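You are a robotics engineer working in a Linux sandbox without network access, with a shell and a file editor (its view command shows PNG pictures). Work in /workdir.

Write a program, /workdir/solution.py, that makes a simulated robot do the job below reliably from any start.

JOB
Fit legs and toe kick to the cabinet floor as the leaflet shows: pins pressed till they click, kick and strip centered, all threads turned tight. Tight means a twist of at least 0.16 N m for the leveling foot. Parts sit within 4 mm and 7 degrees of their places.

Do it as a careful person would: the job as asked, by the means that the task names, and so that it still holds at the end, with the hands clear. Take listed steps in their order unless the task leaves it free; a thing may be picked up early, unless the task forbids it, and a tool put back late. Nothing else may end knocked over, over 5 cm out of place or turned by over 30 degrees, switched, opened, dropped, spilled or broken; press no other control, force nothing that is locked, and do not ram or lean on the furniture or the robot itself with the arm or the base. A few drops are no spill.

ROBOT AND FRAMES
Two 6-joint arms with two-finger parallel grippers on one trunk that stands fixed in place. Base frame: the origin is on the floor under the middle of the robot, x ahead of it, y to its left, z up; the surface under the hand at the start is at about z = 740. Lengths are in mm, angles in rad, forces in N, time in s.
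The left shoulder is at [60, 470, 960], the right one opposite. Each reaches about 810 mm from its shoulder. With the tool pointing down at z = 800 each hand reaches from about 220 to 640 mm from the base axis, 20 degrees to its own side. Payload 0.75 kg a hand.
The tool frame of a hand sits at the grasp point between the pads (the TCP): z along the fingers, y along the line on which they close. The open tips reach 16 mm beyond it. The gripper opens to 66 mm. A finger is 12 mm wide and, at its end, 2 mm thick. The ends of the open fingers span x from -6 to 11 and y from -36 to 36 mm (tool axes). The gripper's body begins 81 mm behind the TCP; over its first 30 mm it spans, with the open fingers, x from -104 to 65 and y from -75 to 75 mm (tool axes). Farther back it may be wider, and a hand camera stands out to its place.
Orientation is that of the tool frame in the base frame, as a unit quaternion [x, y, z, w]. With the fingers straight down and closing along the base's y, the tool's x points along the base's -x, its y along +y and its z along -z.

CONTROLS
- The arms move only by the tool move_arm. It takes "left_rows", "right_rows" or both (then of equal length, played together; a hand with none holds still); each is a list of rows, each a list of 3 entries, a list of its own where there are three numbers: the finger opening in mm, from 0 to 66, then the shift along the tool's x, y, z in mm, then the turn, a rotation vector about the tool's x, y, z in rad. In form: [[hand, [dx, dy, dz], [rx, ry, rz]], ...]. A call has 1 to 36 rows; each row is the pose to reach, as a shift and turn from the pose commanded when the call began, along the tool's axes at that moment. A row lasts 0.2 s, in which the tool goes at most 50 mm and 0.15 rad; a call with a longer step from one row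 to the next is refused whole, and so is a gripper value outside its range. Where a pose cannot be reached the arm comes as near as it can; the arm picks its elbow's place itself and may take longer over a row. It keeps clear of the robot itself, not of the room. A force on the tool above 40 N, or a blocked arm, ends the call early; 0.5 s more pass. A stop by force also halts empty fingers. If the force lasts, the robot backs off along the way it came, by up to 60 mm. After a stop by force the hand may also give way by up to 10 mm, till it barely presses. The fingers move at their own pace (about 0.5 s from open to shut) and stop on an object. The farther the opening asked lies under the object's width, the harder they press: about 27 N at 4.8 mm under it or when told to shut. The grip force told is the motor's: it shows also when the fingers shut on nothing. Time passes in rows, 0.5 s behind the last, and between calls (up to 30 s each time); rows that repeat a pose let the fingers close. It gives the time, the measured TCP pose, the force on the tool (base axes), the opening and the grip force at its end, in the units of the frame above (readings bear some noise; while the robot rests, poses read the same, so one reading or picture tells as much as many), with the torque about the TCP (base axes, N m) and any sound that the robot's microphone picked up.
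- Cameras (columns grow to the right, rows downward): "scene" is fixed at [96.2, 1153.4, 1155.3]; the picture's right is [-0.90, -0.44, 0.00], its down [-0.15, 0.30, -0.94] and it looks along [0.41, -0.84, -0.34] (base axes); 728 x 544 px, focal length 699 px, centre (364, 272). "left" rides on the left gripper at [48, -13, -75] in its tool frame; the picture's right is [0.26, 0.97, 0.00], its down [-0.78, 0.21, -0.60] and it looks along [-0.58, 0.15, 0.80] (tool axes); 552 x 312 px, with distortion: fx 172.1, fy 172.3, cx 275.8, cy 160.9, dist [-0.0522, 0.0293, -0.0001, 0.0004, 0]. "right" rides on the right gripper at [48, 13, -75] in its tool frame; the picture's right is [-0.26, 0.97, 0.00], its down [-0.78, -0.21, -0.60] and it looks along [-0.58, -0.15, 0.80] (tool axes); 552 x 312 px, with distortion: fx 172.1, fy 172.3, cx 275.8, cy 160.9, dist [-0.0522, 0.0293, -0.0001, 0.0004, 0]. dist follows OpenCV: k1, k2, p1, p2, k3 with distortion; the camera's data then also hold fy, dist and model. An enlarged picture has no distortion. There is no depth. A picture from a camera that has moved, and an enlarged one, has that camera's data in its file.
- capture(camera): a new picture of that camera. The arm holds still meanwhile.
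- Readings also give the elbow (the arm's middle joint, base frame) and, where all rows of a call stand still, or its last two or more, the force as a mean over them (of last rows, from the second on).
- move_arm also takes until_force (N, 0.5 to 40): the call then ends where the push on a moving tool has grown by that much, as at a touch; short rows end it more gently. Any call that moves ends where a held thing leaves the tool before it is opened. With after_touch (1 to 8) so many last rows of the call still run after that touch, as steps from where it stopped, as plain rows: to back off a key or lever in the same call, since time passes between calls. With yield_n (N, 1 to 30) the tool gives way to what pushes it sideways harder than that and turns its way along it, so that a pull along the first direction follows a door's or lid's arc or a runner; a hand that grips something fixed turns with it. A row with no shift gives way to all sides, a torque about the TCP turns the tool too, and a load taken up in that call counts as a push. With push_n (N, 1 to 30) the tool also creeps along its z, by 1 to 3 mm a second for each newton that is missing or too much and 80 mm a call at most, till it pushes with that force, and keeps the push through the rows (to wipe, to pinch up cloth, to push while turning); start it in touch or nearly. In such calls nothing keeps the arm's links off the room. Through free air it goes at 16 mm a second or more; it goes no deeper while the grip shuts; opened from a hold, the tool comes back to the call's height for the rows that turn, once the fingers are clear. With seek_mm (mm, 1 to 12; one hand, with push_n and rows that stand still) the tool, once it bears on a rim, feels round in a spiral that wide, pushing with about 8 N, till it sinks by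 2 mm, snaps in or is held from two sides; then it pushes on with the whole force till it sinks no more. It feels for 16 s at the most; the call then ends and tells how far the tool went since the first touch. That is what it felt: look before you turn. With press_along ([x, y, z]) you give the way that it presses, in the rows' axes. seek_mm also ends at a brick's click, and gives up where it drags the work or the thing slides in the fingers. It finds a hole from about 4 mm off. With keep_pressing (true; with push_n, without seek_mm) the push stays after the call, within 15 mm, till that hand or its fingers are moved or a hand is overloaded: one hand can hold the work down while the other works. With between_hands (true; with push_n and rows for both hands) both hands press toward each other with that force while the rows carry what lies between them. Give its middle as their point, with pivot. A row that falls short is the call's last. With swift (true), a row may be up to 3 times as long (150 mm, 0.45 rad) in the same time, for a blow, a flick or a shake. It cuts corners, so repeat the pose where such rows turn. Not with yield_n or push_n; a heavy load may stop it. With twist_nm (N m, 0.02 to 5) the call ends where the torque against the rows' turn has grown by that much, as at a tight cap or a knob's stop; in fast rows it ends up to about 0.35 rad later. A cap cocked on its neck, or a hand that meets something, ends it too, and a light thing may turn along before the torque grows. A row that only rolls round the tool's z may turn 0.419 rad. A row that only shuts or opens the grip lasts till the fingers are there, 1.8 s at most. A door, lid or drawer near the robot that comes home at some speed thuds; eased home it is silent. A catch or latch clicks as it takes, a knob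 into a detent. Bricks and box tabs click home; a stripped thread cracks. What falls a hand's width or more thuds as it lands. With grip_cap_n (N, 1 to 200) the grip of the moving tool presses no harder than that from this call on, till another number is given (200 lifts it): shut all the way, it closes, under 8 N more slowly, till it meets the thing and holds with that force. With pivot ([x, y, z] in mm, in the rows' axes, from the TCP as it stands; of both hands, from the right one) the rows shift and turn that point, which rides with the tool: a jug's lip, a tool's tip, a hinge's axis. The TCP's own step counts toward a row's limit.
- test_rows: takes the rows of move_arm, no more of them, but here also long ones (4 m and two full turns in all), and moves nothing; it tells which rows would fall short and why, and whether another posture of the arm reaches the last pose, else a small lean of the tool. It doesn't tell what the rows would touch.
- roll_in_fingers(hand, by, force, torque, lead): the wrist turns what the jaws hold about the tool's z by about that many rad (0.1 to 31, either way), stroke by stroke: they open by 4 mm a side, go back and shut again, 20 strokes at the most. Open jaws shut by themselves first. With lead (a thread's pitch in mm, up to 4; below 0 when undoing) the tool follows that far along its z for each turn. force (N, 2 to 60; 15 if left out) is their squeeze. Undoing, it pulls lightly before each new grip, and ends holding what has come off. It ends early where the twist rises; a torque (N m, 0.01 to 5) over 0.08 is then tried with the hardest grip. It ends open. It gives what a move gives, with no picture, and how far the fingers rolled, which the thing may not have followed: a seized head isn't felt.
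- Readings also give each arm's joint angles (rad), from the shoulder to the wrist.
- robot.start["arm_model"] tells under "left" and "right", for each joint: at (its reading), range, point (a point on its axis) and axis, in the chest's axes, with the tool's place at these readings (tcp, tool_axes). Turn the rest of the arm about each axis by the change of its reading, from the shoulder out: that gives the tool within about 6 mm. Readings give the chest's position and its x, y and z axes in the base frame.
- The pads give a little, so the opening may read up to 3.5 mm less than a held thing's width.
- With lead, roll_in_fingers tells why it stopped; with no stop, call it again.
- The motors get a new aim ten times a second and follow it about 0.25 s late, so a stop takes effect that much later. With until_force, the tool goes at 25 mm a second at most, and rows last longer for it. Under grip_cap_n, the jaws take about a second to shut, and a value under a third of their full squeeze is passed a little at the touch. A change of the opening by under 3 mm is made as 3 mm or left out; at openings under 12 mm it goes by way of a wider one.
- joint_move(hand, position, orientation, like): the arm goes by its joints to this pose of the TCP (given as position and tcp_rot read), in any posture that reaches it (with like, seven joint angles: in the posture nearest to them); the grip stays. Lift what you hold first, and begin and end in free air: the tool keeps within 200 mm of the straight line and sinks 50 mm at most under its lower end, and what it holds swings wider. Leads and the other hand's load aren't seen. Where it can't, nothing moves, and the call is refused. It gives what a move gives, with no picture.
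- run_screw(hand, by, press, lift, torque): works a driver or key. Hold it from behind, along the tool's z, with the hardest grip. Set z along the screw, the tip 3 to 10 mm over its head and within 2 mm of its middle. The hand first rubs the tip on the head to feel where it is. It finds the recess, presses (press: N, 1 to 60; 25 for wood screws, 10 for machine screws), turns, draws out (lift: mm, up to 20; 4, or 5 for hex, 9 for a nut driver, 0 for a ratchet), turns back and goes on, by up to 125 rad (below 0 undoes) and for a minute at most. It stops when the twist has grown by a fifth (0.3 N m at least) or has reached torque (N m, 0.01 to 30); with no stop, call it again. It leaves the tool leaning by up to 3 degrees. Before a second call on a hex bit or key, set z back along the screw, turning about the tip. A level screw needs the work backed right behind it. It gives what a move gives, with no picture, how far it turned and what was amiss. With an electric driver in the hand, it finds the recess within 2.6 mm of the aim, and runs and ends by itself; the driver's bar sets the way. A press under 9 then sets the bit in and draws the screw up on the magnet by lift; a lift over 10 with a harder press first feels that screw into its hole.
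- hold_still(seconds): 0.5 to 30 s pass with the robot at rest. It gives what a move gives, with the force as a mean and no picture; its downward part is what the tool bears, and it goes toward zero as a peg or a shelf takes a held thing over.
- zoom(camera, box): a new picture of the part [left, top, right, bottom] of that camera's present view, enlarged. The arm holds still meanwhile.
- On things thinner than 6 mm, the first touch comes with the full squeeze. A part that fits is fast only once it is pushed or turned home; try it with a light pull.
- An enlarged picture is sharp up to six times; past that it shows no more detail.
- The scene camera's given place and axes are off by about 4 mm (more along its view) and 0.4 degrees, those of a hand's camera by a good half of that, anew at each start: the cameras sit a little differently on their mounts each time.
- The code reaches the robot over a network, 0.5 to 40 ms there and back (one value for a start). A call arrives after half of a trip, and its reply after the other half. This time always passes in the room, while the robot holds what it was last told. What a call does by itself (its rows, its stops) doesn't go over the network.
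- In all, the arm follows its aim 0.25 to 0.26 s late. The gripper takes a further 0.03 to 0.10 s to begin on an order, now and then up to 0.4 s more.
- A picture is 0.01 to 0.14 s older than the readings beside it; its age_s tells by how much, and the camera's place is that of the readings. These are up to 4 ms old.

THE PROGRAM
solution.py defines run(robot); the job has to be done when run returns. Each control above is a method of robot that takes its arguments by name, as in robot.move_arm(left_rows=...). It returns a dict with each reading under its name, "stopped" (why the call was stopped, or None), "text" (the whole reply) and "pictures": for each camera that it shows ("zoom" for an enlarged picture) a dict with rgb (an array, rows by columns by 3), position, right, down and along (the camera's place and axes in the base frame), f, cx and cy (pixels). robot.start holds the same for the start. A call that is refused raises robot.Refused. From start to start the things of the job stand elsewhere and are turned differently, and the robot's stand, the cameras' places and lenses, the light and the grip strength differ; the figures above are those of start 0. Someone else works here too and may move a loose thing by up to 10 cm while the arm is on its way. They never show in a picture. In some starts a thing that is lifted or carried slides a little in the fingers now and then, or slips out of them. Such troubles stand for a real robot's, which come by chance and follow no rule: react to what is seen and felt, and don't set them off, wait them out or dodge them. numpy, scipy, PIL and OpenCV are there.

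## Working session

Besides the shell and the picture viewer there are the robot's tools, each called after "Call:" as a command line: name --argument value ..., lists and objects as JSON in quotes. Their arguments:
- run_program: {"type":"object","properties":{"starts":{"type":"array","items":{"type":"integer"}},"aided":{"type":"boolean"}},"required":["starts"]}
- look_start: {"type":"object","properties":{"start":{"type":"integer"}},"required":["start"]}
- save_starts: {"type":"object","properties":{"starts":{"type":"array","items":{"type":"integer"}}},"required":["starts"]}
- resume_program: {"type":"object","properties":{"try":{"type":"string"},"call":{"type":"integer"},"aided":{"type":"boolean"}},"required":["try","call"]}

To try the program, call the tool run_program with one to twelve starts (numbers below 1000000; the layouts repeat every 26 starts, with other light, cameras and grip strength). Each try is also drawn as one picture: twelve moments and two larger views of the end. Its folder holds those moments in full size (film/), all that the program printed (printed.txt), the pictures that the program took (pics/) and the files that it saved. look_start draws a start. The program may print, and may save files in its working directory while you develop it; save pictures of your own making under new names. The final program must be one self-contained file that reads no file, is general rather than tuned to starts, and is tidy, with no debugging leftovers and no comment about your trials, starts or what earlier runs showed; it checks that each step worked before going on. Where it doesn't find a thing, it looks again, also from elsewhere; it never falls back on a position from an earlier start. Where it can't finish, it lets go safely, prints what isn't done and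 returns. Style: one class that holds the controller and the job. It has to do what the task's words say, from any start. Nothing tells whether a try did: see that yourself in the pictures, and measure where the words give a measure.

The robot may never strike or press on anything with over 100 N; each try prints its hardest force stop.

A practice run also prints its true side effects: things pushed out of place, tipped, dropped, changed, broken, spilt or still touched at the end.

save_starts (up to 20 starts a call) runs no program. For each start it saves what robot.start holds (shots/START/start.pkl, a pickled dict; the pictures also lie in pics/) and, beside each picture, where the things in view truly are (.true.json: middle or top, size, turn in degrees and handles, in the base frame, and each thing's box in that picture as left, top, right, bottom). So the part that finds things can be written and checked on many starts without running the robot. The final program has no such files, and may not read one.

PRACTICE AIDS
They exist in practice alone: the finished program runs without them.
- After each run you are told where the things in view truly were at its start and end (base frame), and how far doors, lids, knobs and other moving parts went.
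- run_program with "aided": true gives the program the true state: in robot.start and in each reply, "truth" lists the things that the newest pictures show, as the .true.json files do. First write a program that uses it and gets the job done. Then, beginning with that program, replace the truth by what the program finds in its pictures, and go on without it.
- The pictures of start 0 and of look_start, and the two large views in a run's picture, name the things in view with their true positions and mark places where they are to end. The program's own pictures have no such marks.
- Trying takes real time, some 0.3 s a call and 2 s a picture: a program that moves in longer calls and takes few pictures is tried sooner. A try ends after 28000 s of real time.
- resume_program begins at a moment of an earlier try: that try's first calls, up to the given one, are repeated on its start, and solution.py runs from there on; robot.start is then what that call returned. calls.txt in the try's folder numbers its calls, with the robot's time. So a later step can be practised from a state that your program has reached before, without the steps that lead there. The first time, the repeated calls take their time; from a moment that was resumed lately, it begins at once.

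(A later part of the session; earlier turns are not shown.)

View /workdir/tmp/m.jpg

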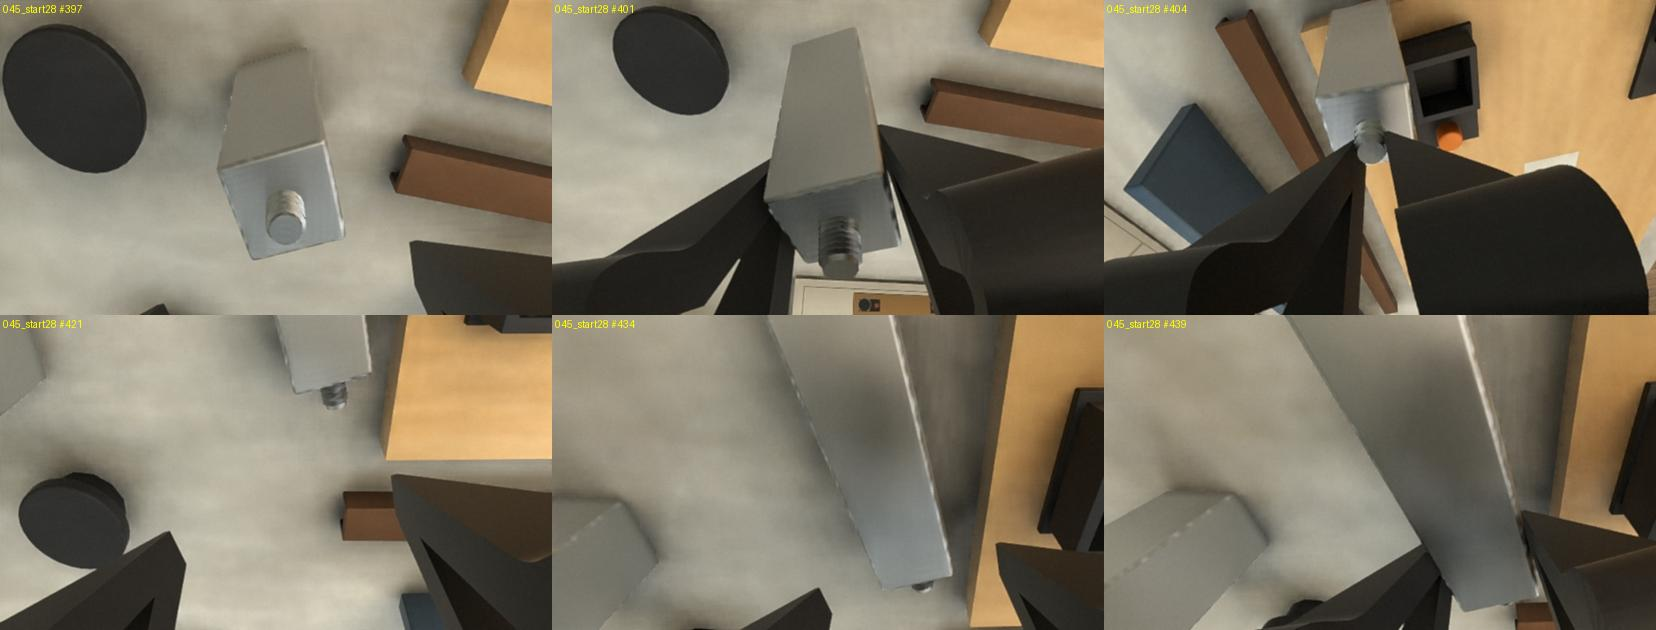

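```bash
cd /workdir; awk '/STEP strip/{f=1} f' runs/045_start45/log.txt | cut -c1-170; awk '/STEP strip/{f=1} f' runs/045_start51/log.txt | cut -c1-170
```

```text
[5865 #945] STEP strip 0
[5866 #945] PICK strip [715. 198. 748.] left cost 18.97 last True tilt 28 21 swing [-24.  -0.   0.] w 19.2 to [502. 142. 868.]
[5877 #948]   fit strip 0.86 171 [ 0.6  1.4 -0.1  0.   0.1  0. ] sd [ 3 20 10  5  6  1]
[5883 #950] settle [ 0.  -0.1 -1.5] trim [ 2. -1.  5. -5. -4.  5.]
[5890 #953]   fit strip 0.88 72 [ 0.5  0.8 -0.3 -0.3  1.9  1.1] sd [18  5 19  8  8  3]
[5902 #956]   fit strip 0.81 66 [-0.2  0.1  0.5  0.  -0.5  0. ] sd [22  6 23  8 21  5]
[5914 #959] settle [-0.9 -0.1 -0.4] trim [ 2. -3.  6.  1. -7.  3.]
[5965 #961]   trace 3 [ 0.1 -1.   0.8  0.1 -0.3 -0.6] twist 0.07 F [14.9 -5.1  2.7]
[6001 #962]   trace 5 [ 1.2 -0.9  4.4 -0.1 -0.9 -0.5] twist -0.07 F [10.2 -4.6  4.4]
[6024 #966]   fit strip 0.81 66 [-0.9 -0.8  3.   0.  -1.2 -0.3] sd [22  6 27  8 23  5]
[6040 #970] settle [ 1.4  1.3 -0.5] trim [-1. -0. -0. -2. -2.  1.]
[6080 #972]   trace 3 [ 2.4  3.5 -1.1  0.6 -0.4 -0.5] twist 0.03 F [15.  -4.7  2.1]
[6113 #973]   trace 5 [ 1.3  2.2 -0.5  0.6 -0.1 -0.4] twist -0.09 F [11.2 -3.7  1.5]
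[6139 #977]   fit strip 0.84 66 [ 0.1 -0.3 -0.2  0.   0.1 -0.2] sd [23  6 25  8 22  5]
[6154 #981] settle [ 0.2  1.  -0.1] trim [-2.  3. -6. -1.  6. -1.]
[6198 #983]   trace 3 [ 2.3  2.1  4.7  0.2 -0.6 -0.3] twist -0.02 F [12.9 -3.9  4.7]
[6234 #984]   trace 5 [ 3.5  2.3  8.9 -0.  -0.8 -0.3] twist -0.11 F [ 9.7 -2.9  7.8]
[6257 #988]   fit strip 0.84 66 [-0.4  0.1  0.8  0.  -0.9 -0.1] sd [22  6 24  8 22  5]
[6275 #992] settle [-0.4 -1.1 -0.8] trim [ 2.  1. -7. -2.  6.  5.]
[6312 #994]   trace 3 [ 1.9  2.4 -3.3  0.7 -0.5 -0.6] twist 0.04 F [17.9 -5.2 -1.7]
[6356 #995]   trace 5 [-2.  -0.8 -0.7  0.7  0.1 -0.9] twist -0.05 F [10.9 -4.3  1.1]
[6369 #996] TROUBLE RuntimeError('the strip did not go in') hook:1924 < insert:2246
[6369 #996] RECOVER [('left', 18.4, True), ('right', 60.3, False)]
[6371 #997] ASIDE strip
[6403 #1003] PICK strip [377. 145. 766.] left cost 2.01 last True tilt 20 25 swing [ 0. -0. -0.] w 19.2 to [502. 142. 868.]
[6418 #1007]   fit strip 0.83 92 [ 1.4  1.4 -0.   0.2 -0.  -0.1] sd [ 3 40 11  5  7  2]
[6426 #1010] settle [-0.1  0.  -0.5] trim [-2.  1. -3.  2.  3. -1.]
[6441 #1013]   fit strip 0.99 52 [-0.1 -0.1 -0.4 -0.1  0.4 -0.2] sd [19  4 11  7 14  5]
[6453 #1016]   fit strip 0.94 52 [-0.   0.   0.   0.  -0.1  0. ] sd [19  4 11  7 14  5]
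[6467 #1020] settle [ 0.  -0.1  4.3] trim [  1. -10.  17.  -0. -11.  -2.]
[6501 #1022]   trace 3 [-1.8  0.3 -4.9  0.2 -0.2  0.1] twist 0.02 F [16.  -8.4 -1.1]
[6545 #1023]   trace 5 [-3.5 -0.2 -3.6  0.4  0.4  0.2] twist -0.07 F [13.1 -6.1 -0.9]
[6572 #1025]   shift [-0.2  0.3  0.6  0.1 -0.2  0.1]
[6584 #1026]   sink 0 -1.44 [ 0.1  0.5 -1.4 -0.2 -0.2  0.1] [ 4.8 -2.   9.7]
[6620 #1031]   fit panel 0.96 154 [ 1.3 -2.4  0.6  0.  -0.1 -0.5] sd [1 2 6 3 4 1]
[6620 #1031] BAR True [ 0.2  5.7 -1.6 -5.  -0.  -0. ]
[6635 #1034] settle [-0.6 -0.4 -0.8] trim [ 2.  0.  4. -3. -4.  3.]
[6691 #1037]   shift [ 0.5 -0.9 -1.4 -0.4 -0.1 -0.1]
[6706 #1038]   sink 0 0.44 [-1.  -0.6  0.4 -0.2  0.3 -0.1] [ 1.5 -1.1  2.9]
[6767 #1039]   trace 5 [ 1.  -0.9 -0.8 -0.2  0.2 -0.1] twist 0.06 F [13.3 -8.9 -1.6]
[6859 #1040]   trace 5 [ 0.7 -0.6  0.2 -0.5 -0.4 -0.1] twist 0.02 F [-9.5  6.6 -0.7]
[6886 #1045]   fit panel 0.96 156 [ 1.3 -2.4  0.7  0.  -0.1 -0.5] sd [1 2 6 3 4 1]
[6887 #1045] BAR True [ 0.5  2.3 -1.1 -1.1 -0.  -0. ]
[6887 #1045] DONE strip 0 clock 1578.7
[6887 #1045] STATE strip0
[6887 #1045] RECOVER [('left', 0.0, False), ('right', 60.3, False)]
[6892 #1046] RECOVER [('left', 0.0, False), ('right', 60.3, False)]
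[5699 #888] STEP strip 0
[5699 #888] PICK strip [402. 108. 766.] left cost 5.94 last True tilt 35 39 swing [ 0. -0.  0.] w 19.2 to [532. 108. 867.]
[5710 #891]   fit strip 0.91 80 [-0.5  1.3  0.3  0.3 -0.  -0.2] sd [ 3 43 10  4  7  2]
[5713 #892] settle [-0.2 -0.8  1.4] trim [ 1. -1. -4. -7.  3.  8.]
[5731 #895]   fit strip 0.91 51 [ 0.3  0.1  0.6  0.  -0.8  0.2] sd [17  3 13  7  8  5]
[5742 #898]   fit strip 0.92 47 [ 0.1  0.  -0.  -0.1  0.2 -0. ] sd [16  2 12  6  3  4]
[5760 #902] settle [-0.2  0.6 -1.9] trim [-4. -2.  0.  2.  2. -1.]
[5804 #904]   trace 3 [-1.6 -0.6 -4.6  0.7 -0.1 -0.7] twist 0.05 F [19.1 -8.2 -1.7]
[5854 #905]   trace 5 [-2.2  0.  -4.2  0.7  0.3 -0.8] twist -0.06 F [13.8 -6.   0.1]
[5875 #906]   shift [-0.2  2.3  2.7  0.6 -0.2 -0.3]
[5892 #907]   sink 0 -1.01 [ 2.7  0.8 -1.2 -0.  -0.8 -0.5] [ 1.1  0.6 10.8]
[5930 #912]   fit panel 0.97 162 [ 0.4 -2.4  0.6 -0.1 -0.1  0.1] sd [1 2 6 3 4 1]
[5930 #912] BAR True [-0.6  7.2 -2.5 -5.1  0.   0.1]
[5942 #915] settle [-0.  -0.8  0.2] trim [ -2.  -6.  16.   3. -10.  -3.]
[6004 #919]   shift [-0.6 -0.5 -2.3 -0.   0.2  0.2]
[6016 #920]   sink 0 0.26 [-0.   0.4  0.3  0.1 -0.2  0.1] [ 3.5 -0.8 -0.7]
[6064 #921]   trace 5 [-0.5 -0.7  2.1 -0.3  0.6  0.2] twist -0.14 F [13.5 -8.4 -2.4]
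[6145 #922]   trace 5 [ 0.7 -2.8  6.8 -0.3 -0.5 -0.1] twist 0.0 F [-10.8   6.3   0.4]
[6167 #927]   fit panel 0.97 162 [ 0.3 -2.5  0.5 -0.1 -0.1  0.1] sd [1 2 6 3 4 1]
[6167 #927] BAR True [ 0.4  6.4  0.2 12.1 -0.   0. ]
[6177 #930] settle [-0.4  0.2 -1. ] trim [ 0.  0.  2.  2. -1.  3.]
[6230 #932]   shift [ 0.2  1.2 -0.2  0.3 -0.1  0.1]
[6244 #933]   sink 0 -2.32 [ 0.5  1.3 -2.3 -0.  -0.3 -0.1] [ 1.6 -0.9  2.4]
[6303 #934]   trace 5 [ 0.2 -0.3 -3.2  0.1  0.5  0.3] twist 0.01 F [15.4 -8.1 -1.8]
[6415 #936]   trace 5 [-0.  -0.8 -0.3  0.1 -0.2  0.1] twist -0.01 F [-11.9   8.6  -1.5]
[6439 #941]   fit panel 0.98 160 [ 0.4 -2.2  0.5 -0.  -0.1  0.1] sd [1 2 6 3 4 1]
[6439 #941] BAR True [ 3.3  2.4 -0.9 -1.4 -0.   0.1]
[6455 #946] settle [-0.8  0.7 -2.5] trim [-0. -7. 12.  2. -6.  1.]
[6482 #948]   shift [-0.4 -1.3 -2.3 -0.1  0.   0.1]
[6494 #949]   sink 0 -1.36 [-1.   0.7 -1.4 -0.  -0.3  0.1] [ 2.6 -1.2  3.1]
[6538 #950]   trace 5 [-0.   0.9 -0.9 -0.2  0.4  0.3] twist -0.08 F [13.8 -9.  -2.3]
[6657 #951]   trace 5 [-0.6 -0.2 -0.   0.1 -0.1  0.2] twist 0.01 F [-11.5   7.3  -2.3]
[6696 #956]   fit panel 0.97 160 [ 0.2 -2.2  0.4 -0.  -0.1  0.1] sd [1 2 6 3 4 1]
[6696 #956] BAR True [-0.3  2.  -1.1 -1.5 -0.   0.1]
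[6696 #956] DONE strip 0 clock 1483.7
[6696 #956] STATE strip0
[6696 #956] RECOVER [('left', 0.0, False), ('right', 61.9, False)]
[6702 #957] RECOVER [('left', 0.0, False), ('right', 61.9, False)]
```

```bash
cd /workdir; wc -l src/*; cat build.sh; cat src/j_place.py
```

```text
   197 src/a_geom.py
   162 src/b_model.py
   188 src/c_vis.py
   341 src/d_find.py
   103 src/e_grasp.py
   221 src/f_arm.py
   268 src/g_look.py
   132 src/h_plan.py
   173 src/i_pick.py
   305 src/j_place.py
    93 src/k_screw.py
   143 src/l_job.py
     4 src/z_run.py
  2330 total
#!/bin/bash
# usage: build.sh [experiment file]   (no argument: the final program)
cd /workdir
if [ -n "$1" ]; then cat src/[a-y]_*.py dbg.py explib.py $1 > solution.py; else cat src/[a-z]_*.py > solution.py; fi
python3 -m py_compile solution.py && rm -rf __pycache__/solution*

    # ------------------------------------------------------------ placing

    def carried(self, hand):
        """Where the held part is."""
        return self.tool(hand) @ self.arms[hand].held.T

    def lookout(self, hand, target, above, focus):
        """A tool pose near above from which the target shows well around focus, past the held part."""
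        arm, s = self.arms[hand], SHAPES[target.kind]
        points, others, best = self.bulk(hand), self.nearby(focus, [target]), (-1, None)
        need = 12 if arm.held.thing.kind in BARS else 6
        for up, out, count in ((0, 0, 1), (5, 25, 6), (10, 50, 8), (45, 50, 8), (60, 50, 8)):
            for angle in np.arange(count) * 2 * PI / count:
                T = moved(above, [out * np.cos(angle), out * np.sin(angle), up])
                if self.joints_for(hand, moved(T, EZ * 15)) is None or any(
                        self.clearance(apply(T, points) + EZ * z) < need for z in (0, 15, 30, 45)):
                    continue
                view = Record(T=T @ arm.mount, f=arm.lens.f * 3, centre=arm.lens.centre * 3, size=arm.lens.size * 3,
                              screens=[(fingers(int(arm.width), 1.5), T), (SHAPES[arm.held.thing.kind], T @ arm.held.T)])
                P, _, weight = visible_edges(view, s, target.T, others)
                worth = weight @ np.exp(-(np.linalg.norm(P - focus, axis=1) / 45) ** 2) * (1 - out / 250 - up / 200)
                best = max(best, (worth, T), key=lambda pair: pair[0])
        return above if best[1] is None else best[1]

    def sight_target(self, hand, target, focus):
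        """Measure the held part and the thing that it goes to in one picture; None where that isn't seen."""
        held = self.arms[hand].held
        radius = 150 if held.thing.kind in BARS else 50
        own = apply(self.carried(hand), part_points(held.thing.kind))
        own = own[np.linalg.norm(own - self.tool(hand)[:3, 3], axis=1) < 110]
        theirs = apply(target.T, part_points(target.kind))
        view = self.look(hand, np.vstack([own, focus, theirs[np.linalg.norm(theirs - focus, axis=1) < radius]]), 6)
        self.sight_held(hand, view)
        screens = [(SHAPES[held.thing.kind], self.carried(hand)), *self.nearby(focus, [target])]
        lean = 1. if target.kind in ('leg', 'clip', 'kick') else .25
        prior = spread([2.5, 2.5, .7], [lean, lean, 1.2], lever=focus - target.T[:3, 3])
        found = max((fit(SHAPES[target.kind], target.T, prior, [view], screens, view.f / k) for k in (45, 110)),
                    key=lambda found: found.score)
        return found.T if found.score > .45 else None

    def aim(self, hand, target, place, above, focus):
        """Find the target from near above, a pose of the held part; all are given in the panel's frame.

        Returns where the panel is, going by the target, whose own place on it is place.
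        """
        for _ in range(3):
            spot = apply(self.panel.T, focus)
            self.hover(hand, self.lookout(hand, target, self.panel.T @ above @ inv(self.arms[hand].held.T), spot))
            T = self.sight_target(hand, target, spot)
            if T is not None:
                return T @ inv(place)
            self.follow_panel(hand)
        raise Trouble('the %s was not seen where it should be' % target.kind)

    def sight_across(self, hand, target, T, nose):
        """Correct how the held part lies to the target, which is at T, by the fixed camera's side view."""
        arm = self.arms[hand]
        held, now = arm.held, self.carried(hand)
        own, theirs, point = SHAPES[held.thing.kind], SHAPES[target.kind], apply(now, nose)
        points = np.vstack([apply(now, part_points(held.thing.kind)), apply(T, part_points(target.kind))])
        view = self.look_across(points[np.linalg.norm(points - point, axis=1) < 110], 12)
        others = screens_of(t for t in self.things if t is not target and t is not held.thing)
        found = fit(theirs, T, spread(3, .2, lever=point - T[:3, 3]), [view], others + [(own, now)], 12)
        if found.score < .55 or found.seen < 40:
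            return
        view.T = T @ inv(found.T) @ view.T
        ray = aligning(EZ, point - apply(self.tool(hand), arm.mount[:3, 3]))
        prior = spread([.6, .6, 1.6], .35, ray, point - now[:3, 3])
        found = fit(own, now, prior, [view], others + [(theirs, T)], 7)
        if found.score > .55 and norm(apply(found.T, nose) - point) < 3.3:
            held.T = inv(self.tool(hand)) @ found.T

    def peck(self, hand, seat, entry, nose, aside):
        """Try once to dip the held part's nose into its opening, which it meets entry above its seat."""
        back = inv(self.arms[hand].held.T)
        touch, dip = (moved(seat, aside + seat[:3, 2] * (entry - depth)) @ back for depth in (2, 6))
        self.lower(hand, touch, 17, .3)
        miss = apply(touch @ inv(back), nose) - apply(self.carried(hand), nose)
        self.slide_to(hand, dip, .2, start=touch)
        height = (apply(self.carried(hand), nose) - apply(seat, nose)) @ seat[:3, 2]
        if height < entry - 3:
            return True
        self.rise(hand, 8, .3)
        self.learn(hand, inverse(hand, moved(touch, miss * [1, 1, 0])) - inverse(hand, touch), .5)
        return False

    def enter(self, hand, target, place, way):
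        """Bring the held part into its opening and down to place, in the panel's frame; returns that seat."""
        held, nose, entry = self.arms[hand].held, EZ * way.nose, way.entry
        level = THREAD_TRAVEL * (held.thing.kind == 'foot')
        base = inv(self.panel.T) @ target.T
        for attempt in range(4):
            panel = self.aim(hand, target, base, moved(place, EZ * (entry + 20)), apply(place, nose + EZ * entry))
            seat = panel @ place
            self.travel(hand, moved(seat, EZ * (entry + 20)) @ inv(held.T))
            self.settle(hand, moved(seat, EZ * (entry + 5)) @ inv(held.T), apply(held.T, nose), .9, 2.5, 2)
            if attempt % 2 == 0:
                self.sight_across(hand, target, panel @ base, nose)
            for k in range(4):
                aside = turn(EZ * (attempt + k * 2 * PI / 3)) @ EX * (.6 * (attempt + 1) if k else 0)
                if self.peck(hand, seat, entry, nose, aside):
                    started = entry < 20 or self.sink(hand, seat, entry - 13, 2) < 4
                    if started and level + self.sink(hand, seat, level, way.force) < way.slack:
                        return seat
                    self.rise(hand, entry + 5 - (inv(seat) @ self.carried(hand))[2, 3], .3)
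        raise Trouble('the %s did not go in' % held.thing.kind)

    def hook(self, hand, target, place, way):
        """Hook the held bar into what takes it and press it down to place, in the panel's frame; returns that seat."""
        held, entry = self.arms[hand].held, way.entry
        kind, base = held.thing.kind, inv(self.panel.T) @ target.T
        for attempt in range(4):
            seat = self.aim(hand, target, base, moved(place, EZ * (entry + 25)), place[:3, 3]) @ place
            wide = (1, 1.5, .6, 1.2)[attempt]

            def tool_at(lean, aside, height):
                return seat @ hooked(kind, lean, aside, height) @ inv(held.T)

            def height():
                return apply(inv(seat) @ self.carried(hand), BARS[kind].edge)[2]

            if kind == 'kick':
                self.travel(hand, moved(tool_at(1, wide, entry + 30), 12 * seat[:3, 1]))
            self.hover(hand, tool_at(1, wide, entry + 20))
            self.settle(hand, tool_at(1, wide, entry + 7), apply(held.T, BARS[kind].edge), 1., 2.5, 2)
            down = self.load(hand, -3 * EZ, seat[:3, 3] + entry * EZ)
            self.slide_to(hand, tool_at(1, wide, entry - 3), .15, down)
            touch = height()
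            across = self.load(hand, -2 * np.sign(BARS[kind].aside) * seat[:3, 1], seat[:3, 3] + entry * EZ)
            if (self.trace(hand, [tool_at(1, aside, entry - 3) for aside in (wide, 0, -.5)], .08, down + across)
                    and self.trace(hand, [tool_at(k / 4, -.5, entry - 8 + 1.25 * k) for k in range(4, -1, -1)], .2, down + across)
                    and touch - height() > 3.5):
                self.shift(hand, seat, max(height() - 3, 3))
                self.sink(hand, seat, 0, way.force)
                if touch - height() > entry - 7:
                    return seat
            self.rise(hand, entry + 15 - height(), .3)
        raise Trouble('the %s did not go in' % kind)

    def sink(self, hand, seat, level, force):
        """Take the held part down to a level above its seat and press on it; returns how far it stays above that."""
        held, up = self.arms[hand].held, seat[:3, 2]
        now = self.carried(hand)
        self.slide_to(hand, moved(now, up * (level - (now - seat)[:3, 3] @ up)) @ inv(held.T), .25,
                      self.load(hand, -force * up, apply(self.tool(hand), held.hold.pinch)))
        return (self.carried(hand) - seat)[:3, 3] @ up - level

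    def relax(self, hand):
        """Stop pressing, without moving."""
        arm = self.arms[hand]
        self.follow(hand, [arm.q + self.lead(hand, arm.q)], .4)

    def release(self, hand, slack=10.):
        arm = self.arms[hand]
        self.relax(hand)
        thing = arm.held.thing
        thing.T = self.carried(hand)
        self.set_fingers(hand, max(arm.width, arm.held.hold.width) + slack)
        arm.held, tool = None, self.tool(hand)
        if abs(tool[2, 1]) > .6:
            self.slide_to(hand, tool @ frame(-35 * EZ))
        top = apply(thing.T, part_points(thing.kind))[:, 2].max()
        self.rise(hand, max(30, top + 14 - apply(self.tool(hand), FINGER_TIP)[2]))

    def put_down(self, hand, goal):
        """Set the held part down on a free place."""
        held = self.arms[hand].held
        if held.thing.kind == 'kick':
            self.travel(hand, moved(goal, EZ * 50) @ inv(held.T))
            self.measure_held(hand)
        self.hover(hand, moved(goal, EZ * 14) @ inv(held.T))
        self.slide_to(hand, goal @ inv(held.T), .2, self.load(hand, -4 * EZ, goal[:3, 3]))
        self.release(hand, 14)
        held.thing.T = moved(goal, (held.thing.T - goal)[:3, 3] * [1, 1, 0])

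    def lay_aside(self, hand):
        """Set the held part down on a free place that is easy to get to, or else on what lies under it."""
        arm, thing, now = self.arms[hand], self.arms[hand].held.thing, self.carried(hand)
        rests = [T for group in self.rests(thing, now) for T in group]
        rests += [arm.held.source] * bool(arm.held.source[2, 2] < .9)
        poses = np.array([twin for T in rests for twin in (twins(thing.kind, T) if thing.kind == 'pin' else [T])])
        tools = poses @ inv(arm.held.T)
        cost = self.hardness(hand, tools) + np.linalg.norm(tools - self.tool(hand), axis=(1, 2)) / 150 + 20 * abs(tools[:, 2, 1])
        for k in np.argsort(cost)[:60]:
            if cost[k] + self.crowding(tools[k], arm.width + 14, [thing]) < np.inf:
                if self.route(hand, moved(tools[k], EZ * 29)):
                    return self.put_down(hand, poses[k])
        self.send(hand, [moved(arm.command, -EZ * 10 * k) for k in range(1, 30)], until_force=10)
        self.release(hand)

    # ------------------------------------------------------------ checking and finishing

    def confirm(self, hand, thing, seat):
        """Check by sight that a part stands at its seat, looking from the side if need be."""
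        for yaw, limit in ((None, 3.5), (-1., 3.5), (0., 5.)):
            if yaw is not None:
                self.overlook(hand, apply(seat, SHAPES[thing.kind].middle), 210, yaw * SIDE[hand])
            found = self.sight(hand, thing, seat)
            if found.score > .5 and min(norm(gap(found.T, T)[:3]) for T in (seat, thing.T)) < limit:
                return
        raise Trouble('the %s is not at its place' % thing.kind)

    def push(self, hand, tool, point, forces):
        """Press down at a tool pose, harder and harder, till the pin at a point clicks; tells whether it bore the hand."""
        clicks = self.clicks
        for force in forces:
            path = [self.arms[hand].q, self.joints_for(hand, tool, .1)]
            whole = self.glide(hand, path, .2, self.load(hand, -force * EZ, point))
            borne = self.tool(hand)[2, 3] > tool[2, 3] - 8
            if not (whole and borne) or self.clicks > clicks:
                break
        return borne

    def press(self, pin, seat):
        """Press on a pin's head with the shut fingers till it is home; tells whether the pin was in its hole."""
        top, clicks = apply(seat, 14 * EZ), self.clicks
        hand, tool = self.easiest([frame(top, pointing(yaw, roll=roll)) @ frame(-FINGER_TIP)
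                                   for yaw in np.arange(12) * PI / 6 for roll in (0, .2, .4)], 0, [pin])
        self.free_view(hand)
        for attempt in range(3):
            self.hover(hand, moved(tool, EZ * 30))
            found = self.sight(hand, pin, moved(seat, 4 * EZ), seat)
            off, seen = apply(found.T, 14 * EZ) - top, found.score > .5
            self.settle(hand, moved(tool, off * [seen, seen, 0] + EZ * 11), tries=2)
            borne = self.push(hand, moved(tool, off * [seen, seen, 0]), top, (13, 19, 25, 31)[attempt:])
            self.rise(hand, 30)
            if self.clicks > clicks or (attempt and borne and seen and norm(off) < 3):
                return True
            if not (borne or seen):
                self.forget(pin)
                return False
        raise Trouble('a pin did not click')

    def sight_bar(self, bar):
        """Measure where a seated bar lies on the panel; tells whether it was seen there."""
        s, place, seen = SHAPES[bar.kind], inv(self.panel.T) @ bar.T, False
        others = screens_of(t for t in self.fitted.values() if t is not bar)
        leans = [frame([0, y, 0], turn(-EX * a * DEG)) for y, a in (((0, 0), (1, 3), (2, 6), (0, -3)) if bar.kind == 'kick'
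                                                                    else ((0, 0), (3, 1), (6, 2), (-3, -1)))]
        for end, yaw in ((-1, 0.), (1, 0.), (-1, -.6), (1, -.6)):
            aim = apply(self.panel.T, [165 * end, 70, 80])
            hand = 'left' if aim[1] > 0 else 'right'
            self.free_view(hand)
            view = self.overlook(hand, aim, 260, yaw * SIDE[hand])
            if view is None:
                continue
            panel = fit(SHAPES['panel'], self.panel.T, spread([4, 4, 1], .4), [view],
                        others + [(s, bar.T @ lean) for lean in leans], 8)
            prior = spread([.3, 1.5, 1], [2.5, .15, .3], panel.T[:3, :3])
            found = max((fit(s, panel.T @ place @ lean, prior, [view], others, 4) for lean in leans), key=lambda f: f.score)
            if min(panel.score, found.score) > .5:
                length, seen = end_of(view, bar.kind, found.T, end), True
                if length:
                    bar.T = self.panel.T @ inv(panel.T) @ found.T @ frame([end * (length - s.high[0]), 0, 0])
                    break
        return seen

    def centre(self, bar):
        """Bring a seated bar to the middle, and the strip also over its place; tells whether it was in its seat."""
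        seat = self.panel.T @ FITS[bar.kind].seats[0]
        for attempt in range(6):
            if not self.sight_bar(bar):
                return False
            along, out, up, lean, _, _ = gap(inv(seat) @ bar.T, frame())
            aligned = abs(out) < 2.7 + .2 * attempt and up < 2.5 and abs(lean) < 5 * DEG
            if abs(along) < 1.3 + .3 * attempt and (bar.kind == 'kick' or aligned or attempt > 4):
                return True
            move = self.plan(bar, twins(bar.kind, seat), 20, False)
            if move is None:
                break
            hand, hold, arm = move.hand, move.hold, self.arms[move.hand]
            tool = move.source @ move.stance
            self.park(OTHER[hand])
            arm.opening = hold.width + 18
            self.hover(hand, moved(tool, EZ * 45))
            self.settle(hand, tool, hold.pinch, 1., 1.5, 3)
            arm.held = Record(thing=bar, hold=hold, T=inv(self.tool(hand)) @ bar.T, score=0., source=bar.T)
            self.set_fingers(hand, 0, grip_cap_n=200)
            self.shift(hand, seat, 3)
            level = self.sink(hand, seat, 0, 3)
            if bar.kind == 'strip':
                self.rock(hand, seat @ frame(EZ * (level + 1.5)), 7 + attempt / 2)
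            self.release(hand)
            bar.T = seat
        raise Trouble('the %s could not be centred' % bar.kind)

    def rock(self, hand, seat, degrees):
        """Tip the kick inward by the held strip and ease it back.

        That levers the legs' ends outward in their sockets' play, so that the kick's weight no longer makes them lean.
        """
        back, pivot = inv(self.arms[hand].held.T), frame([0, -25, -71])
        poses = [seat @ pivot @ frame(R=turn(EX * a * DEG)) @ inv(pivot) @ back for a in np.linspace(0, degrees, 5)]
        self.trace(hand, [self.tool(hand), *poses[1:]], .1, self.load(hand, -1.5 * seat[:3, 1], seat[:3, 3]))
        self.trace(hand, poses[::-1], .05)

    def shift(self, hand, seat, level):
        """Bring the held bar to the middle of its seat, at a level above it."""
        goal = seat @ frame(EZ * level)
        for _ in range(3):
            short = self.slide_to(hand, goal @ inv(self.arms[hand].held.T), .15)
            if abs((goal - self.carried(hand))[:3, 3] @ seat[:3, 0]) < .6:
                break
            self.learn(hand, short, .7)
```

```bash
cd /workdir; cat src/i_pick.py
```

```text
    # ------------------------------------------------------------ fine motion

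    def glide(self, hand, path, pace=.3, load=0., **options):
        """Follow a joint path with the aim led by what sag and friction hold back, and by load at its end."""
        lead = self.lead(hand, path[-1], np.clip((path[-1] - path[0]) / (.5 * PLAY), -1, 1))
        return self.follow(hand, [*(q + lead for q in path), path[-1] + lead + load], pace, **options)

    def slide_to(self, hand, goal, pace=.3, load=0., start=None):
        """Move the tool straight to a pose."""
        path = self.line(hand, self.tool(hand) if start is None else start, goal)
        if path is None:
            raise Trouble('the %s hand cannot reach its aim' % hand)
        first = self.arms[hand].q if start is None else self.joints_for(hand, start, .1)
        if not self.glide(hand, [first, *path], pace, load):
            raise Trouble('the %s hand met something' % hand)
        return path[-1] - self.arms[hand].q

    def trace(self, hand, poses, pace, load=0., **options):
        """Go through close-set tool poses under a steady load; tells whether nothing stopped the hand."""
        path = [self.joints_for(hand, T, .1) for T in poses]
        if any(q is None for q in path):
            raise Trouble('the %s hand cannot reach its aim' % hand)
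        lead = [self.lead(hand, q, np.clip((q - p) / PLAY, -1, 1)) for p, q in zip(path, path[1:])]
        return self.follow(hand, [q + ahead + load for q, ahead in zip(path, lead[:1] + lead)], pace, **options)

    def way_up(self, hand, T, height):
        """Joint path from T straight up or, where the arm is too short for that, back along the fingers."""
        paths = [self.line(hand, T, moved(T, way * height / way[2])) for way in (EZ, T[:3, 2]) if abs(way[2]) > .4]
        return max(filter(None, paths), key=lambda path: min(path[-1][2], .4), default=None) or self.raised(hand, T, T[2, 3] + height)

    def lower(self, hand, goal, lift=15., pace=.4):
        """Come down on a pose from lift above it, every joint moving, so that friction acts the same each time."""
        arm = self.arms[hand]
        q, up = self.joints_for(hand, goal, .08), self.way_up(hand, goal, lift)
        if q is None or up is None:
            raise Trouble('the %s hand cannot reach its aim' % hand)
        way = np.where(abs(q - up[-1]) < 2.5 * PLAY, 2.5 * PLAY * np.where(q - up[-1] < -.004, -1, 1), q - up[-1])
        back, lead = self.lead(hand, q, np.sign(q - way - arm.q)), self.lead(hand, q, np.sign(way))
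        if not self.follow(hand, [arm.q + back, q - way + back, q - way + lead, q + lead], pace):
            raise Trouble('the %s hand met something' % hand)
        return q - arm.q

    def learn(self, hand, short, share=1.):
        arm = self.arms[hand]
        arm.trim = np.clip(arm.trim + share * short, -.07, .07)

    def load(self, hand, force, point):
        """How far the joints' aims must lie ahead to press with force at a world point."""
        _, axes, pivots = chain(hand, self.arms[hand].q)
        return np.cross(axes, (point - pivots) / 1000) @ force / STIFFNESS

    def settle(self, hand, goal, point=FINGER_TIP, sideways=1., vertical=1.5, tries=4):
        """Bring a point of the tool to where it belongs at goal, learning what the soft joints leave undone."""
        arm = self.arms[hand]
        free = max(arm.force[2], 4)
        for attempt in range(tries):
            short = self.lower(hand, goal) if attempt or self.tool(hand)[2, 3] < goal[2, 3] + 12 else self.slide_to(hand, goal, .4)
            miss = apply(goal, point) - apply(self.tool(hand), point)
            if arm.force[2] > free + 8 and miss[2] < 0:
                break
            self.learn(hand, short, .8 if attempt < 2 else .5)
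            if norm(miss[:2]) < sideways and abs(miss[2]) < vertical:
                break
        return miss

    def hover(self, hand, goal):
        """Travel to above a pose and come down on it."""
        above = moved(goal, EZ * 15)
        self.travel(hand, above if self.joints_for(hand, above, .06) is not None else goal)
        self.learn(hand, self.lower(hand, goal, pace=.5))

    def rise(self, hand, height, pace=.5):
        arm, level = self.arms[hand], self.tool(hand)[2, 3] + height
        for _ in range(2):
            path = self.way_up(hand, self.tool(hand), max(level - self.tool(hand)[2, 3], 1))
            if path and self.glide(hand, [arm.q, *path], pace):
                return
            if arm.held and not self.grips(hand):
                raise Trouble('the %s has left the fingers' % arm.held.thing.kind)
        raise Trouble('the %s hand cannot rise' % hand)

    def withdraw(self, hand):
        """Rise till the hand is in free air, where its fingers could also shut."""
        for _ in range(4):
            if min(self.clearance(apply(self.tool(hand), self.bulk(hand, opening))) for opening in (None, 0)) < 8:
                self.rise(hand, 30, .4)

    # ------------------------------------------------------------ picking

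    def nearby(self, place, skip=()):
        """Screens of the things around a place."""
        skip = (*skip, *(arm.held.thing for arm in self.arms.values() if arm.held))
        return screens_of([t for t in self.things if not any(t is other for other in skip)
                           and distance(SHAPES[t.kind], apply(inv(t.T), [place]))[0] < 110])

    def sight(self, hand, thing, *poses, strayed=False):
        """Look closely at a resting thing that should be at one of some poses; a strayed one may lie less neatly."""
        s, T, tip = SHAPES[thing.kind], poses[0], apply(self.tool(hand), FINGER_TIP)
        points = apply(T, part_points(thing.kind))
        view = self.look(hand, points[np.linalg.norm(points - tip, axis=1) < 260], 14)
        lever, screens = T[:3, :3] @ s.middle, self.nearby(T[:3, 3], [thing])
        prior = spread([5, 5, 1.5], [.7, .7, 5], lever=lever)
        found = max([fit(s, pose, prior, [view], screens, view.f / 35) for pose in poses], key=lambda found: found.score)
        if strayed and thing.kind == 'strip':
            return side_up(found, view, screens)
        if strayed and found.score < .6:
            aslant = fit(s, T, spread([5, 5, 2.5], 8, lever=lever), [view], screens, view.f / 30)
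            return aslant if aslant.score > .6 else found
        return found

    def measure_held(self, hand, view=None):
        """Measure how the part lies in the fingers, searching wider where it seems to have slid."""
        arm, held = self.arms[hand], self.arms[hand].held
        s, points = SHAPES[held.thing.kind], apply(held.T, part_points(held.thing.kind))
        if not self.grips(hand):
            raise Trouble('the %s has left the fingers' % held.thing.kind)

        def measure(view, T):
            own = Record(**{**vars(view), 'T': arm.mount, 'screens': [(fingers(view.width, .7), frame())]})
            return fit(s, T, spread([2, .5, 2], [.8, 3, .8], lever=held.hold.pinch - T[:3, 3]), [own], (), view.f / 60)

        near = apply(self.tool(hand), points[np.linalg.norm(points, axis=1) < 130])
        found = measure(view or self.look(hand, near, 8), held.T)
        if found.score < max(.55, .8 * held.score):
            view, pinch = self.look(hand, near, 25), frame(held.hold.pinch)
            down = -self.tool(hand)[2, :3] * [1, 0, 1]
            found = max((measure(view, pinch @ frame(down * fall + x * EX, turn(EY * a * DEG)) @ inv(pinch) @ held.T)
                         for fall in range(0, 60 if held.thing.kind == 'kick' else 30, 5)
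                         for x, a in ((0, 0), (-5, 0), (5, 0), (0, -10), (0, 10))),
                        key=lambda found: found.score)
        if found.score < (.35 if held.thing.kind == 'leg' else .42):
            raise Trouble('the %s does not lie in the fingers as it should' % held.thing.kind)
        held.T, held.score = found.T, found.score

    def sight_held(self, hand, view=None):
        """Measure how the part lies in the fingers and make sure that it is still held well."""
        held = self.arms[hand].held
        self.measure_held(hand, view)
        if (apply(inv(held.T), held.hold.pinch) - held.hold.point)[2] > 11:
            raise Trouble('the %s has slid in the fingers' % held.thing.kind)

    def pick(self, move):
        """Take a part with the planned hold; tells whether it was where it was thought to be."""
        hand, hold, thing = move.hand, move.hold, move.thing
        arm, tool = self.arms[hand], move.source @ move.stance
        self.park(OTHER[hand])
        arm.opening = min(66., move.opening + 12)
        top = apply(move.source, part_points(thing.kind))[:, 2].max()
        self.hover(hand, moved(tool, EZ * max(top + 18 - apply(tool, FINGER_TIP)[2], 35)))
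        found = self.sight(hand, thing, move.source, strayed=thing.kind in self.strayed)
        if not credible(thing.kind, found):
            self.doubt(thing)
            return False
        thing.T = found.T
        if found.T[2, :3] @ move.source[2, :3] < .7:
            return False
        arm.opening = move.opening
        self.settle(hand, found.T @ move.stance, hold.pinch, 1.5, 2., 3)
        grip = inv(self.tool(hand)) @ found.T @ move.stance @ hold.T
        grip[1, 3] -= apply(grip, hold.point)[1]
        arm.held = Record(thing=thing, hold=hold, T=grip, score=0., source=found.T)
        for _ in range(3):
            self.set_fingers(hand, 0, grip_cap_n=200)
            if self.grips(hand):
                self.rise(hand, 30, .35)
                self.sight_held(hand)
                return True
            self.set_fingers(hand, move.opening)
        arm.held = None
        self.doubt(thing)
        self.rise(hand, max(top + 18 - apply(tool, FINGER_TIP)[2], 35))
        return False
```

```bash
cd /workdir; cat src/l_job.py src/k_screw.py src/z_run.py
```

```text
    # ------------------------------------------------------------ the job

    def bring(self, kind, place, rise, onward=None):
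        """Get a part of a kind into a hand with a hold that suits a place in the panel's frame; returns that hand."""
        for _ in range(7):
            choice = self.loose(kind)
            choice, goals = [self.busy] if self.busy else choice, twins(kind, self.panel.T @ place)
            moves = [self.plan(thing, goals, rise, False, onward) for thing in choice]
            if min(move.cost if move else np.inf for move in moves) > (11 if kind == 'pin' else 3):
                moves = [self.plan(thing, goals, rise, True, onward) for thing in choice]
            if not any(moves):
                self.make_room(choice[0])
                continue
            move = min(filter(None, moves), key=lambda move: move.cost)
            self.busy = move.thing
            if self.pick(move):
                if move.last:
                    self.arms[move.hand].held.T = self.arms[move.hand].held.T @ inv(goals[move.way]) @ goals[0]
                    return move.hand
                self.put_down(move.hand, move.goal)
            if self.clock > self.deadline:
                break
        raise Trouble('the %s could not be taken' % kind)

    def make_room(self, thing):
        """Stand the loose kick on a free place if it is near a part that no hand can take; or else look at the part anew."""
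        def apart(T):
            return distance(SHAPES['kick'], apply(inv(T), [middle_of(thing)]))[0] > 150

        for kick in self.things:
            if kick.kind == 'kick' and kick is not thing and not kick.fitted and not apart(kick.T):
                goals = [twin for T in filter(apart, self.bar_places(kick)) for twin in twins('kick', T)]
                move = goals and self.plan(kick, goals, 60, False)
                if move:
                    return self.pick(move) and self.put_down(move.hand, move.goal)
        self.doubt(thing)
        raise Trouble('no hand can bring a %s to its place' % thing.kind)

    def stage_strip(self):
        """Lay the strip ready on the panel if the fitted kick would keep the hand from taking it."""
        strip, lane, things = self.loose('strip')[0], self.panel.T @ LANES['strip'], self.things
        self.things = [thing for thing in things if thing.kind != 'kick'] + [
            Record(kind='kick', T=self.panel.T @ FITS['kick'].seats[0] @ frame(R=turn(-EX * a))) for a in (0, .11)]
        goals = twins('strip', self.panel.T @ FITS['strip'].seats[0] @ hooked('strip', 1, 1, FITS['strip'].entry))
        move = self.plan(strip, goals, 35, False)
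        self.things, self.busy = things, strip
        staging = self.plan(strip, twins('strip', lane), 130, move is None)
        if staging and (move is None or move.cost > staging.cost + 4):
            self.put_down(self.bring('strip', LANES['strip'], 130), lane)
        self.busy = None

    def insert(self, kind, slot):
        """Put a part of a kind into its place; returns its seat as measured."""
        way, place = FITS[kind], FITS[kind].seats[slot]
        base = self.fitted.get((way.base, slot), self.panel)
        if kind == 'strip':
            place = inv(self.panel.T) @ self.fitted['kick', 0].T @ inv(FITS['kick'].seats[0]) @ place
            place[0, 3] = 0
        if kind in BARS:
            start = place @ hooked(kind, 1, 1, way.entry)
            hand = self.bring(kind, start, 35, self.panel.T @ place @ inv(self.panel.T @ start) if kind == 'kick' else None)
            seat = self.hook(hand, base, place, way)
        else:
            hand = self.bring(kind, place, way.entry + 30)
            self.busy.clicks = self.clicks
            seat = self.enter(hand, base, place, way)
            if kind == 'pin' and self.clicks == self.busy.clicks:
                home = moved(self.tool(hand), -EZ * (self.carried(hand) - seat)[2, 3])
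                self.push(hand, home, apply(seat, 7 * EZ), (13, 19))
        self.release(hand, 14 if kind == 'foot' else 10)
        self.busy.T = self.panel.T @ place @ frame(EZ * THREAD_TRAVEL * (kind == 'foot'))
        if kind in ('socket', 'leg', 'clip'):
            self.confirm(hand, self.busy, seat)
        self.withdraw(hand)
        return seat

    def finish(self, kind, seat):
        """Click, tighten or centre the part that was just put in; tells whether it was there."""
        if kind == 'pin':
            return self.clicks > self.busy.clicks or self.press(self.busy, seat)
        if kind == 'foot':
            return self.tighten(self.busy, seat)
        return kind not in BARS or self.centre(self.busy)

    def complete(self, kind, slot):
        """Fit one part, starting over where something goes wrong."""
        self.busy, seat, last = None, None, Trouble('a %s does not stay in its place' % kind)
        self.deadline = self.clock + PATIENCE
        for attempt in range(8):
            try:
                if attempt:
                    self.recover()
                if kind == 'kick' and not (self.busy and self.busy.kind == kind):
                    self.stage_strip()
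                if seat is None:
                    seat = self.insert(kind, slot)
                if self.finish(kind, seat):
                    self.fitted[kind, slot], self.busy.fitted = self.busy, True
                    if kind not in BARS:
                        self.busy.T = self.panel.T @ FITS[kind].seats[slot]
                    return
                seat = None
            except self.mishaps as trouble:
                last = trouble
            if self.clock > self.deadline:
                break
        raise last

    def recover(self):
        """Get both hands empty and into free air."""
        for hand, arm in self.arms.items():
            held = arm.held
            if held and arm.width < 3:
                arm.held = None
                held.thing.T = self.tool(hand) @ held.T
                self.forget(held.thing)
            elif not held and arm.opening == 0 and arm.width > 3:
                self.set_fingers(hand, arm.width + 12)
            self.withdraw(hand)
            if arm.held:
                self.lay_aside(hand)

    def work(self):
        """Do the leaflet's steps in their order."""
        steps = [(kind, slot) for kind, way in FITS.items() for slot in range(len(way.seats))]
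        try:
            try:
                self.survey()
            except self.mishaps:
                self.recover()
                self.survey()
            while steps:
                self.complete(*steps[0])
                steps.pop(0)
        except self.mishaps as trouble:
            print('Stopped because %s. Not done: %s.' % (trouble, ', '.join('%s %d' % (k, n + 1) for k, n in steps)))
        for hand in SIDE:
            try:
                self.recover()
                self.park(hand)
            except self.mishaps as trouble:
                print('The %s hand stays where it is: %s.' % (hand, trouble))

    # ------------------------------------------------------------ screwing

    def stroke_for(self, foot):
        """The hand and the tool poses, in the foot's frame, of the best clockwise stroke around a foot."""
        best = -np.inf, None, None
        for hold in holds('foot'):
            lean = angle_between(hold.T[2, :3], -EZ)
            if lean < .65 and hold.price < SPARE:
                tools = np.array([frame(R=turn(-EZ * a * DEG)) @ inv(hold.T) for a in range(0, 720, 10)])
                for hand in SIDE:
                    world = frame(foot.T[:3, 3]) @ tools
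                    extra = self.hardness(hand, world, 25) - over(lean, 0, .5)
                    smooth = abs(np.diff(inverse(hand, world), axis=0)).max(1) < .5
                    spans = ''.join('x' if ok else ' ' for ok in (extra[1:] < 4) & (extra[:-1] < 4) & smooth)
                    span = max(spans.split() or [''], key=len)
                    worth = min(len(span), 16) - 8 * lean
                    if len(span) > 3 and worth > best[0]:
                        best = worth, hand, tools[spans.index(span):][:len(span) + 1]
        if best[1] is None:
            raise Trouble('no hand can turn the foot')
        return best[1:]

    def twist(self, hand):
        """The torque with which the hand turns clockwise about the vertical."""
        axis = self.tool(hand)[:3, 2]
        return self.arms[hand].torque @ axis / axis[2]

    def straddle(self, hand, foot, stance):
        """Bring the open fingers around a foot; tells whether it was seen on its leg."""
        self.arms[hand].opening = 62.
        self.hover(hand, frame(foot.T[:3, 3] + 35 * EZ) @ stance)
        found = self.sight(hand, foot, foot.T)
        if credible('foot', found):
            foot.T[:2, 3] = found.T[:2, 3]
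            self.settle(hand, frame(foot.T[:3, 3]) @ stance)
        return credible('foot', found)

    def clutch(self, hand):
        """Take the foot with a grip that slips before the thread can suffer."""
        self.set_fingers(hand, 0, grip_cap_n=CLUTCH)
        if not 39 < self.arms[hand].width < 49:
            raise Trouble('the fingers missed the foot')

    def spin(self, hand, foot, stroke, start, floor):
        """Turn a foot stroke by stroke till it resists; the open hand begins and ends at the pose numbered start."""
        at, turns, free = start, 0., True
        while free and turns < 3.5:
            poses = frame(foot.T[:3, 3]) @ stroke
            if at and not self.trace(hand, poses[at::-1], 3.3, swift=True):
                raise Trouble('the %s hand met something' % hand)
            self.clutch(hand)
            for part in np.array_split(np.arange(1, len(poses)), np.ceil((len(poses) - 1) / 14)):
                free = self.trace(hand, poses[part[0] - 1:part[-1] + 1], 3., swift=True, twist_nm=TIGHT)
                free &= self.twist(hand) < .6 * TIGHT
                turns += len(part) / 36
                foot.T[2, 3] = max(foot.T[2, 3] - .85 * THREAD_PITCH * len(part) / 36, floor)
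                if not free:
                    break
            self.set_fingers(hand, 62)
            at = int(np.argmin([norm(gap(T, self.tool(hand))[3:]) for T in poses]))
        if at != start:
            self.trace(hand, poses[np.linspace(at, start, abs(at - start) + 1).round().astype(int)], 2., swift=True)

    def wring(self, hand, foot):
        """Turn a foot on by a few degrees at a time; tells whether it resists as a tight one does."""
        self.clutch(hand)
        start = moved(self.tool(hand), -foot.T[:3, 3])
        for degrees in (3, 7, 11, 15, 20, 25, 30, 35, 40):
            self.slide_to(hand, frame(foot.T[:3, 3], turn(-EZ * degrees * DEG)) @ start)
            twist = self.twist(hand)
            if twist > 1.4 * TIGHT:
                break
        self.set_fingers(hand, 62)
        return twist > TIGHT

    def tighten(self, foot, seat):
        """Screw a foot down and make sure that it is tight; tells whether the foot was on its leg."""
        hand, stroke = self.stroke_for(foot)
        stroke, start = frame(-EZ) @ stroke @ frame(5 * EZ), max(len(stroke) // 2 - 2, 0)
        self.park(OTHER[hand])
        for _ in range(4):
            if not self.straddle(hand, foot, stroke[start]):
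                return False
            self.spin(hand, foot, stroke, start, seat[2, 3])
            self.rise(hand, 35)
            if not self.straddle(hand, foot, stroke[start]):
                return False
            tight = self.wring(hand, foot)
            self.rise(hand, 35)
            if tight:
                return True
        raise Trouble('a foot did not get tight')


def run(robot):
    CabinetBase(robot).work()
```

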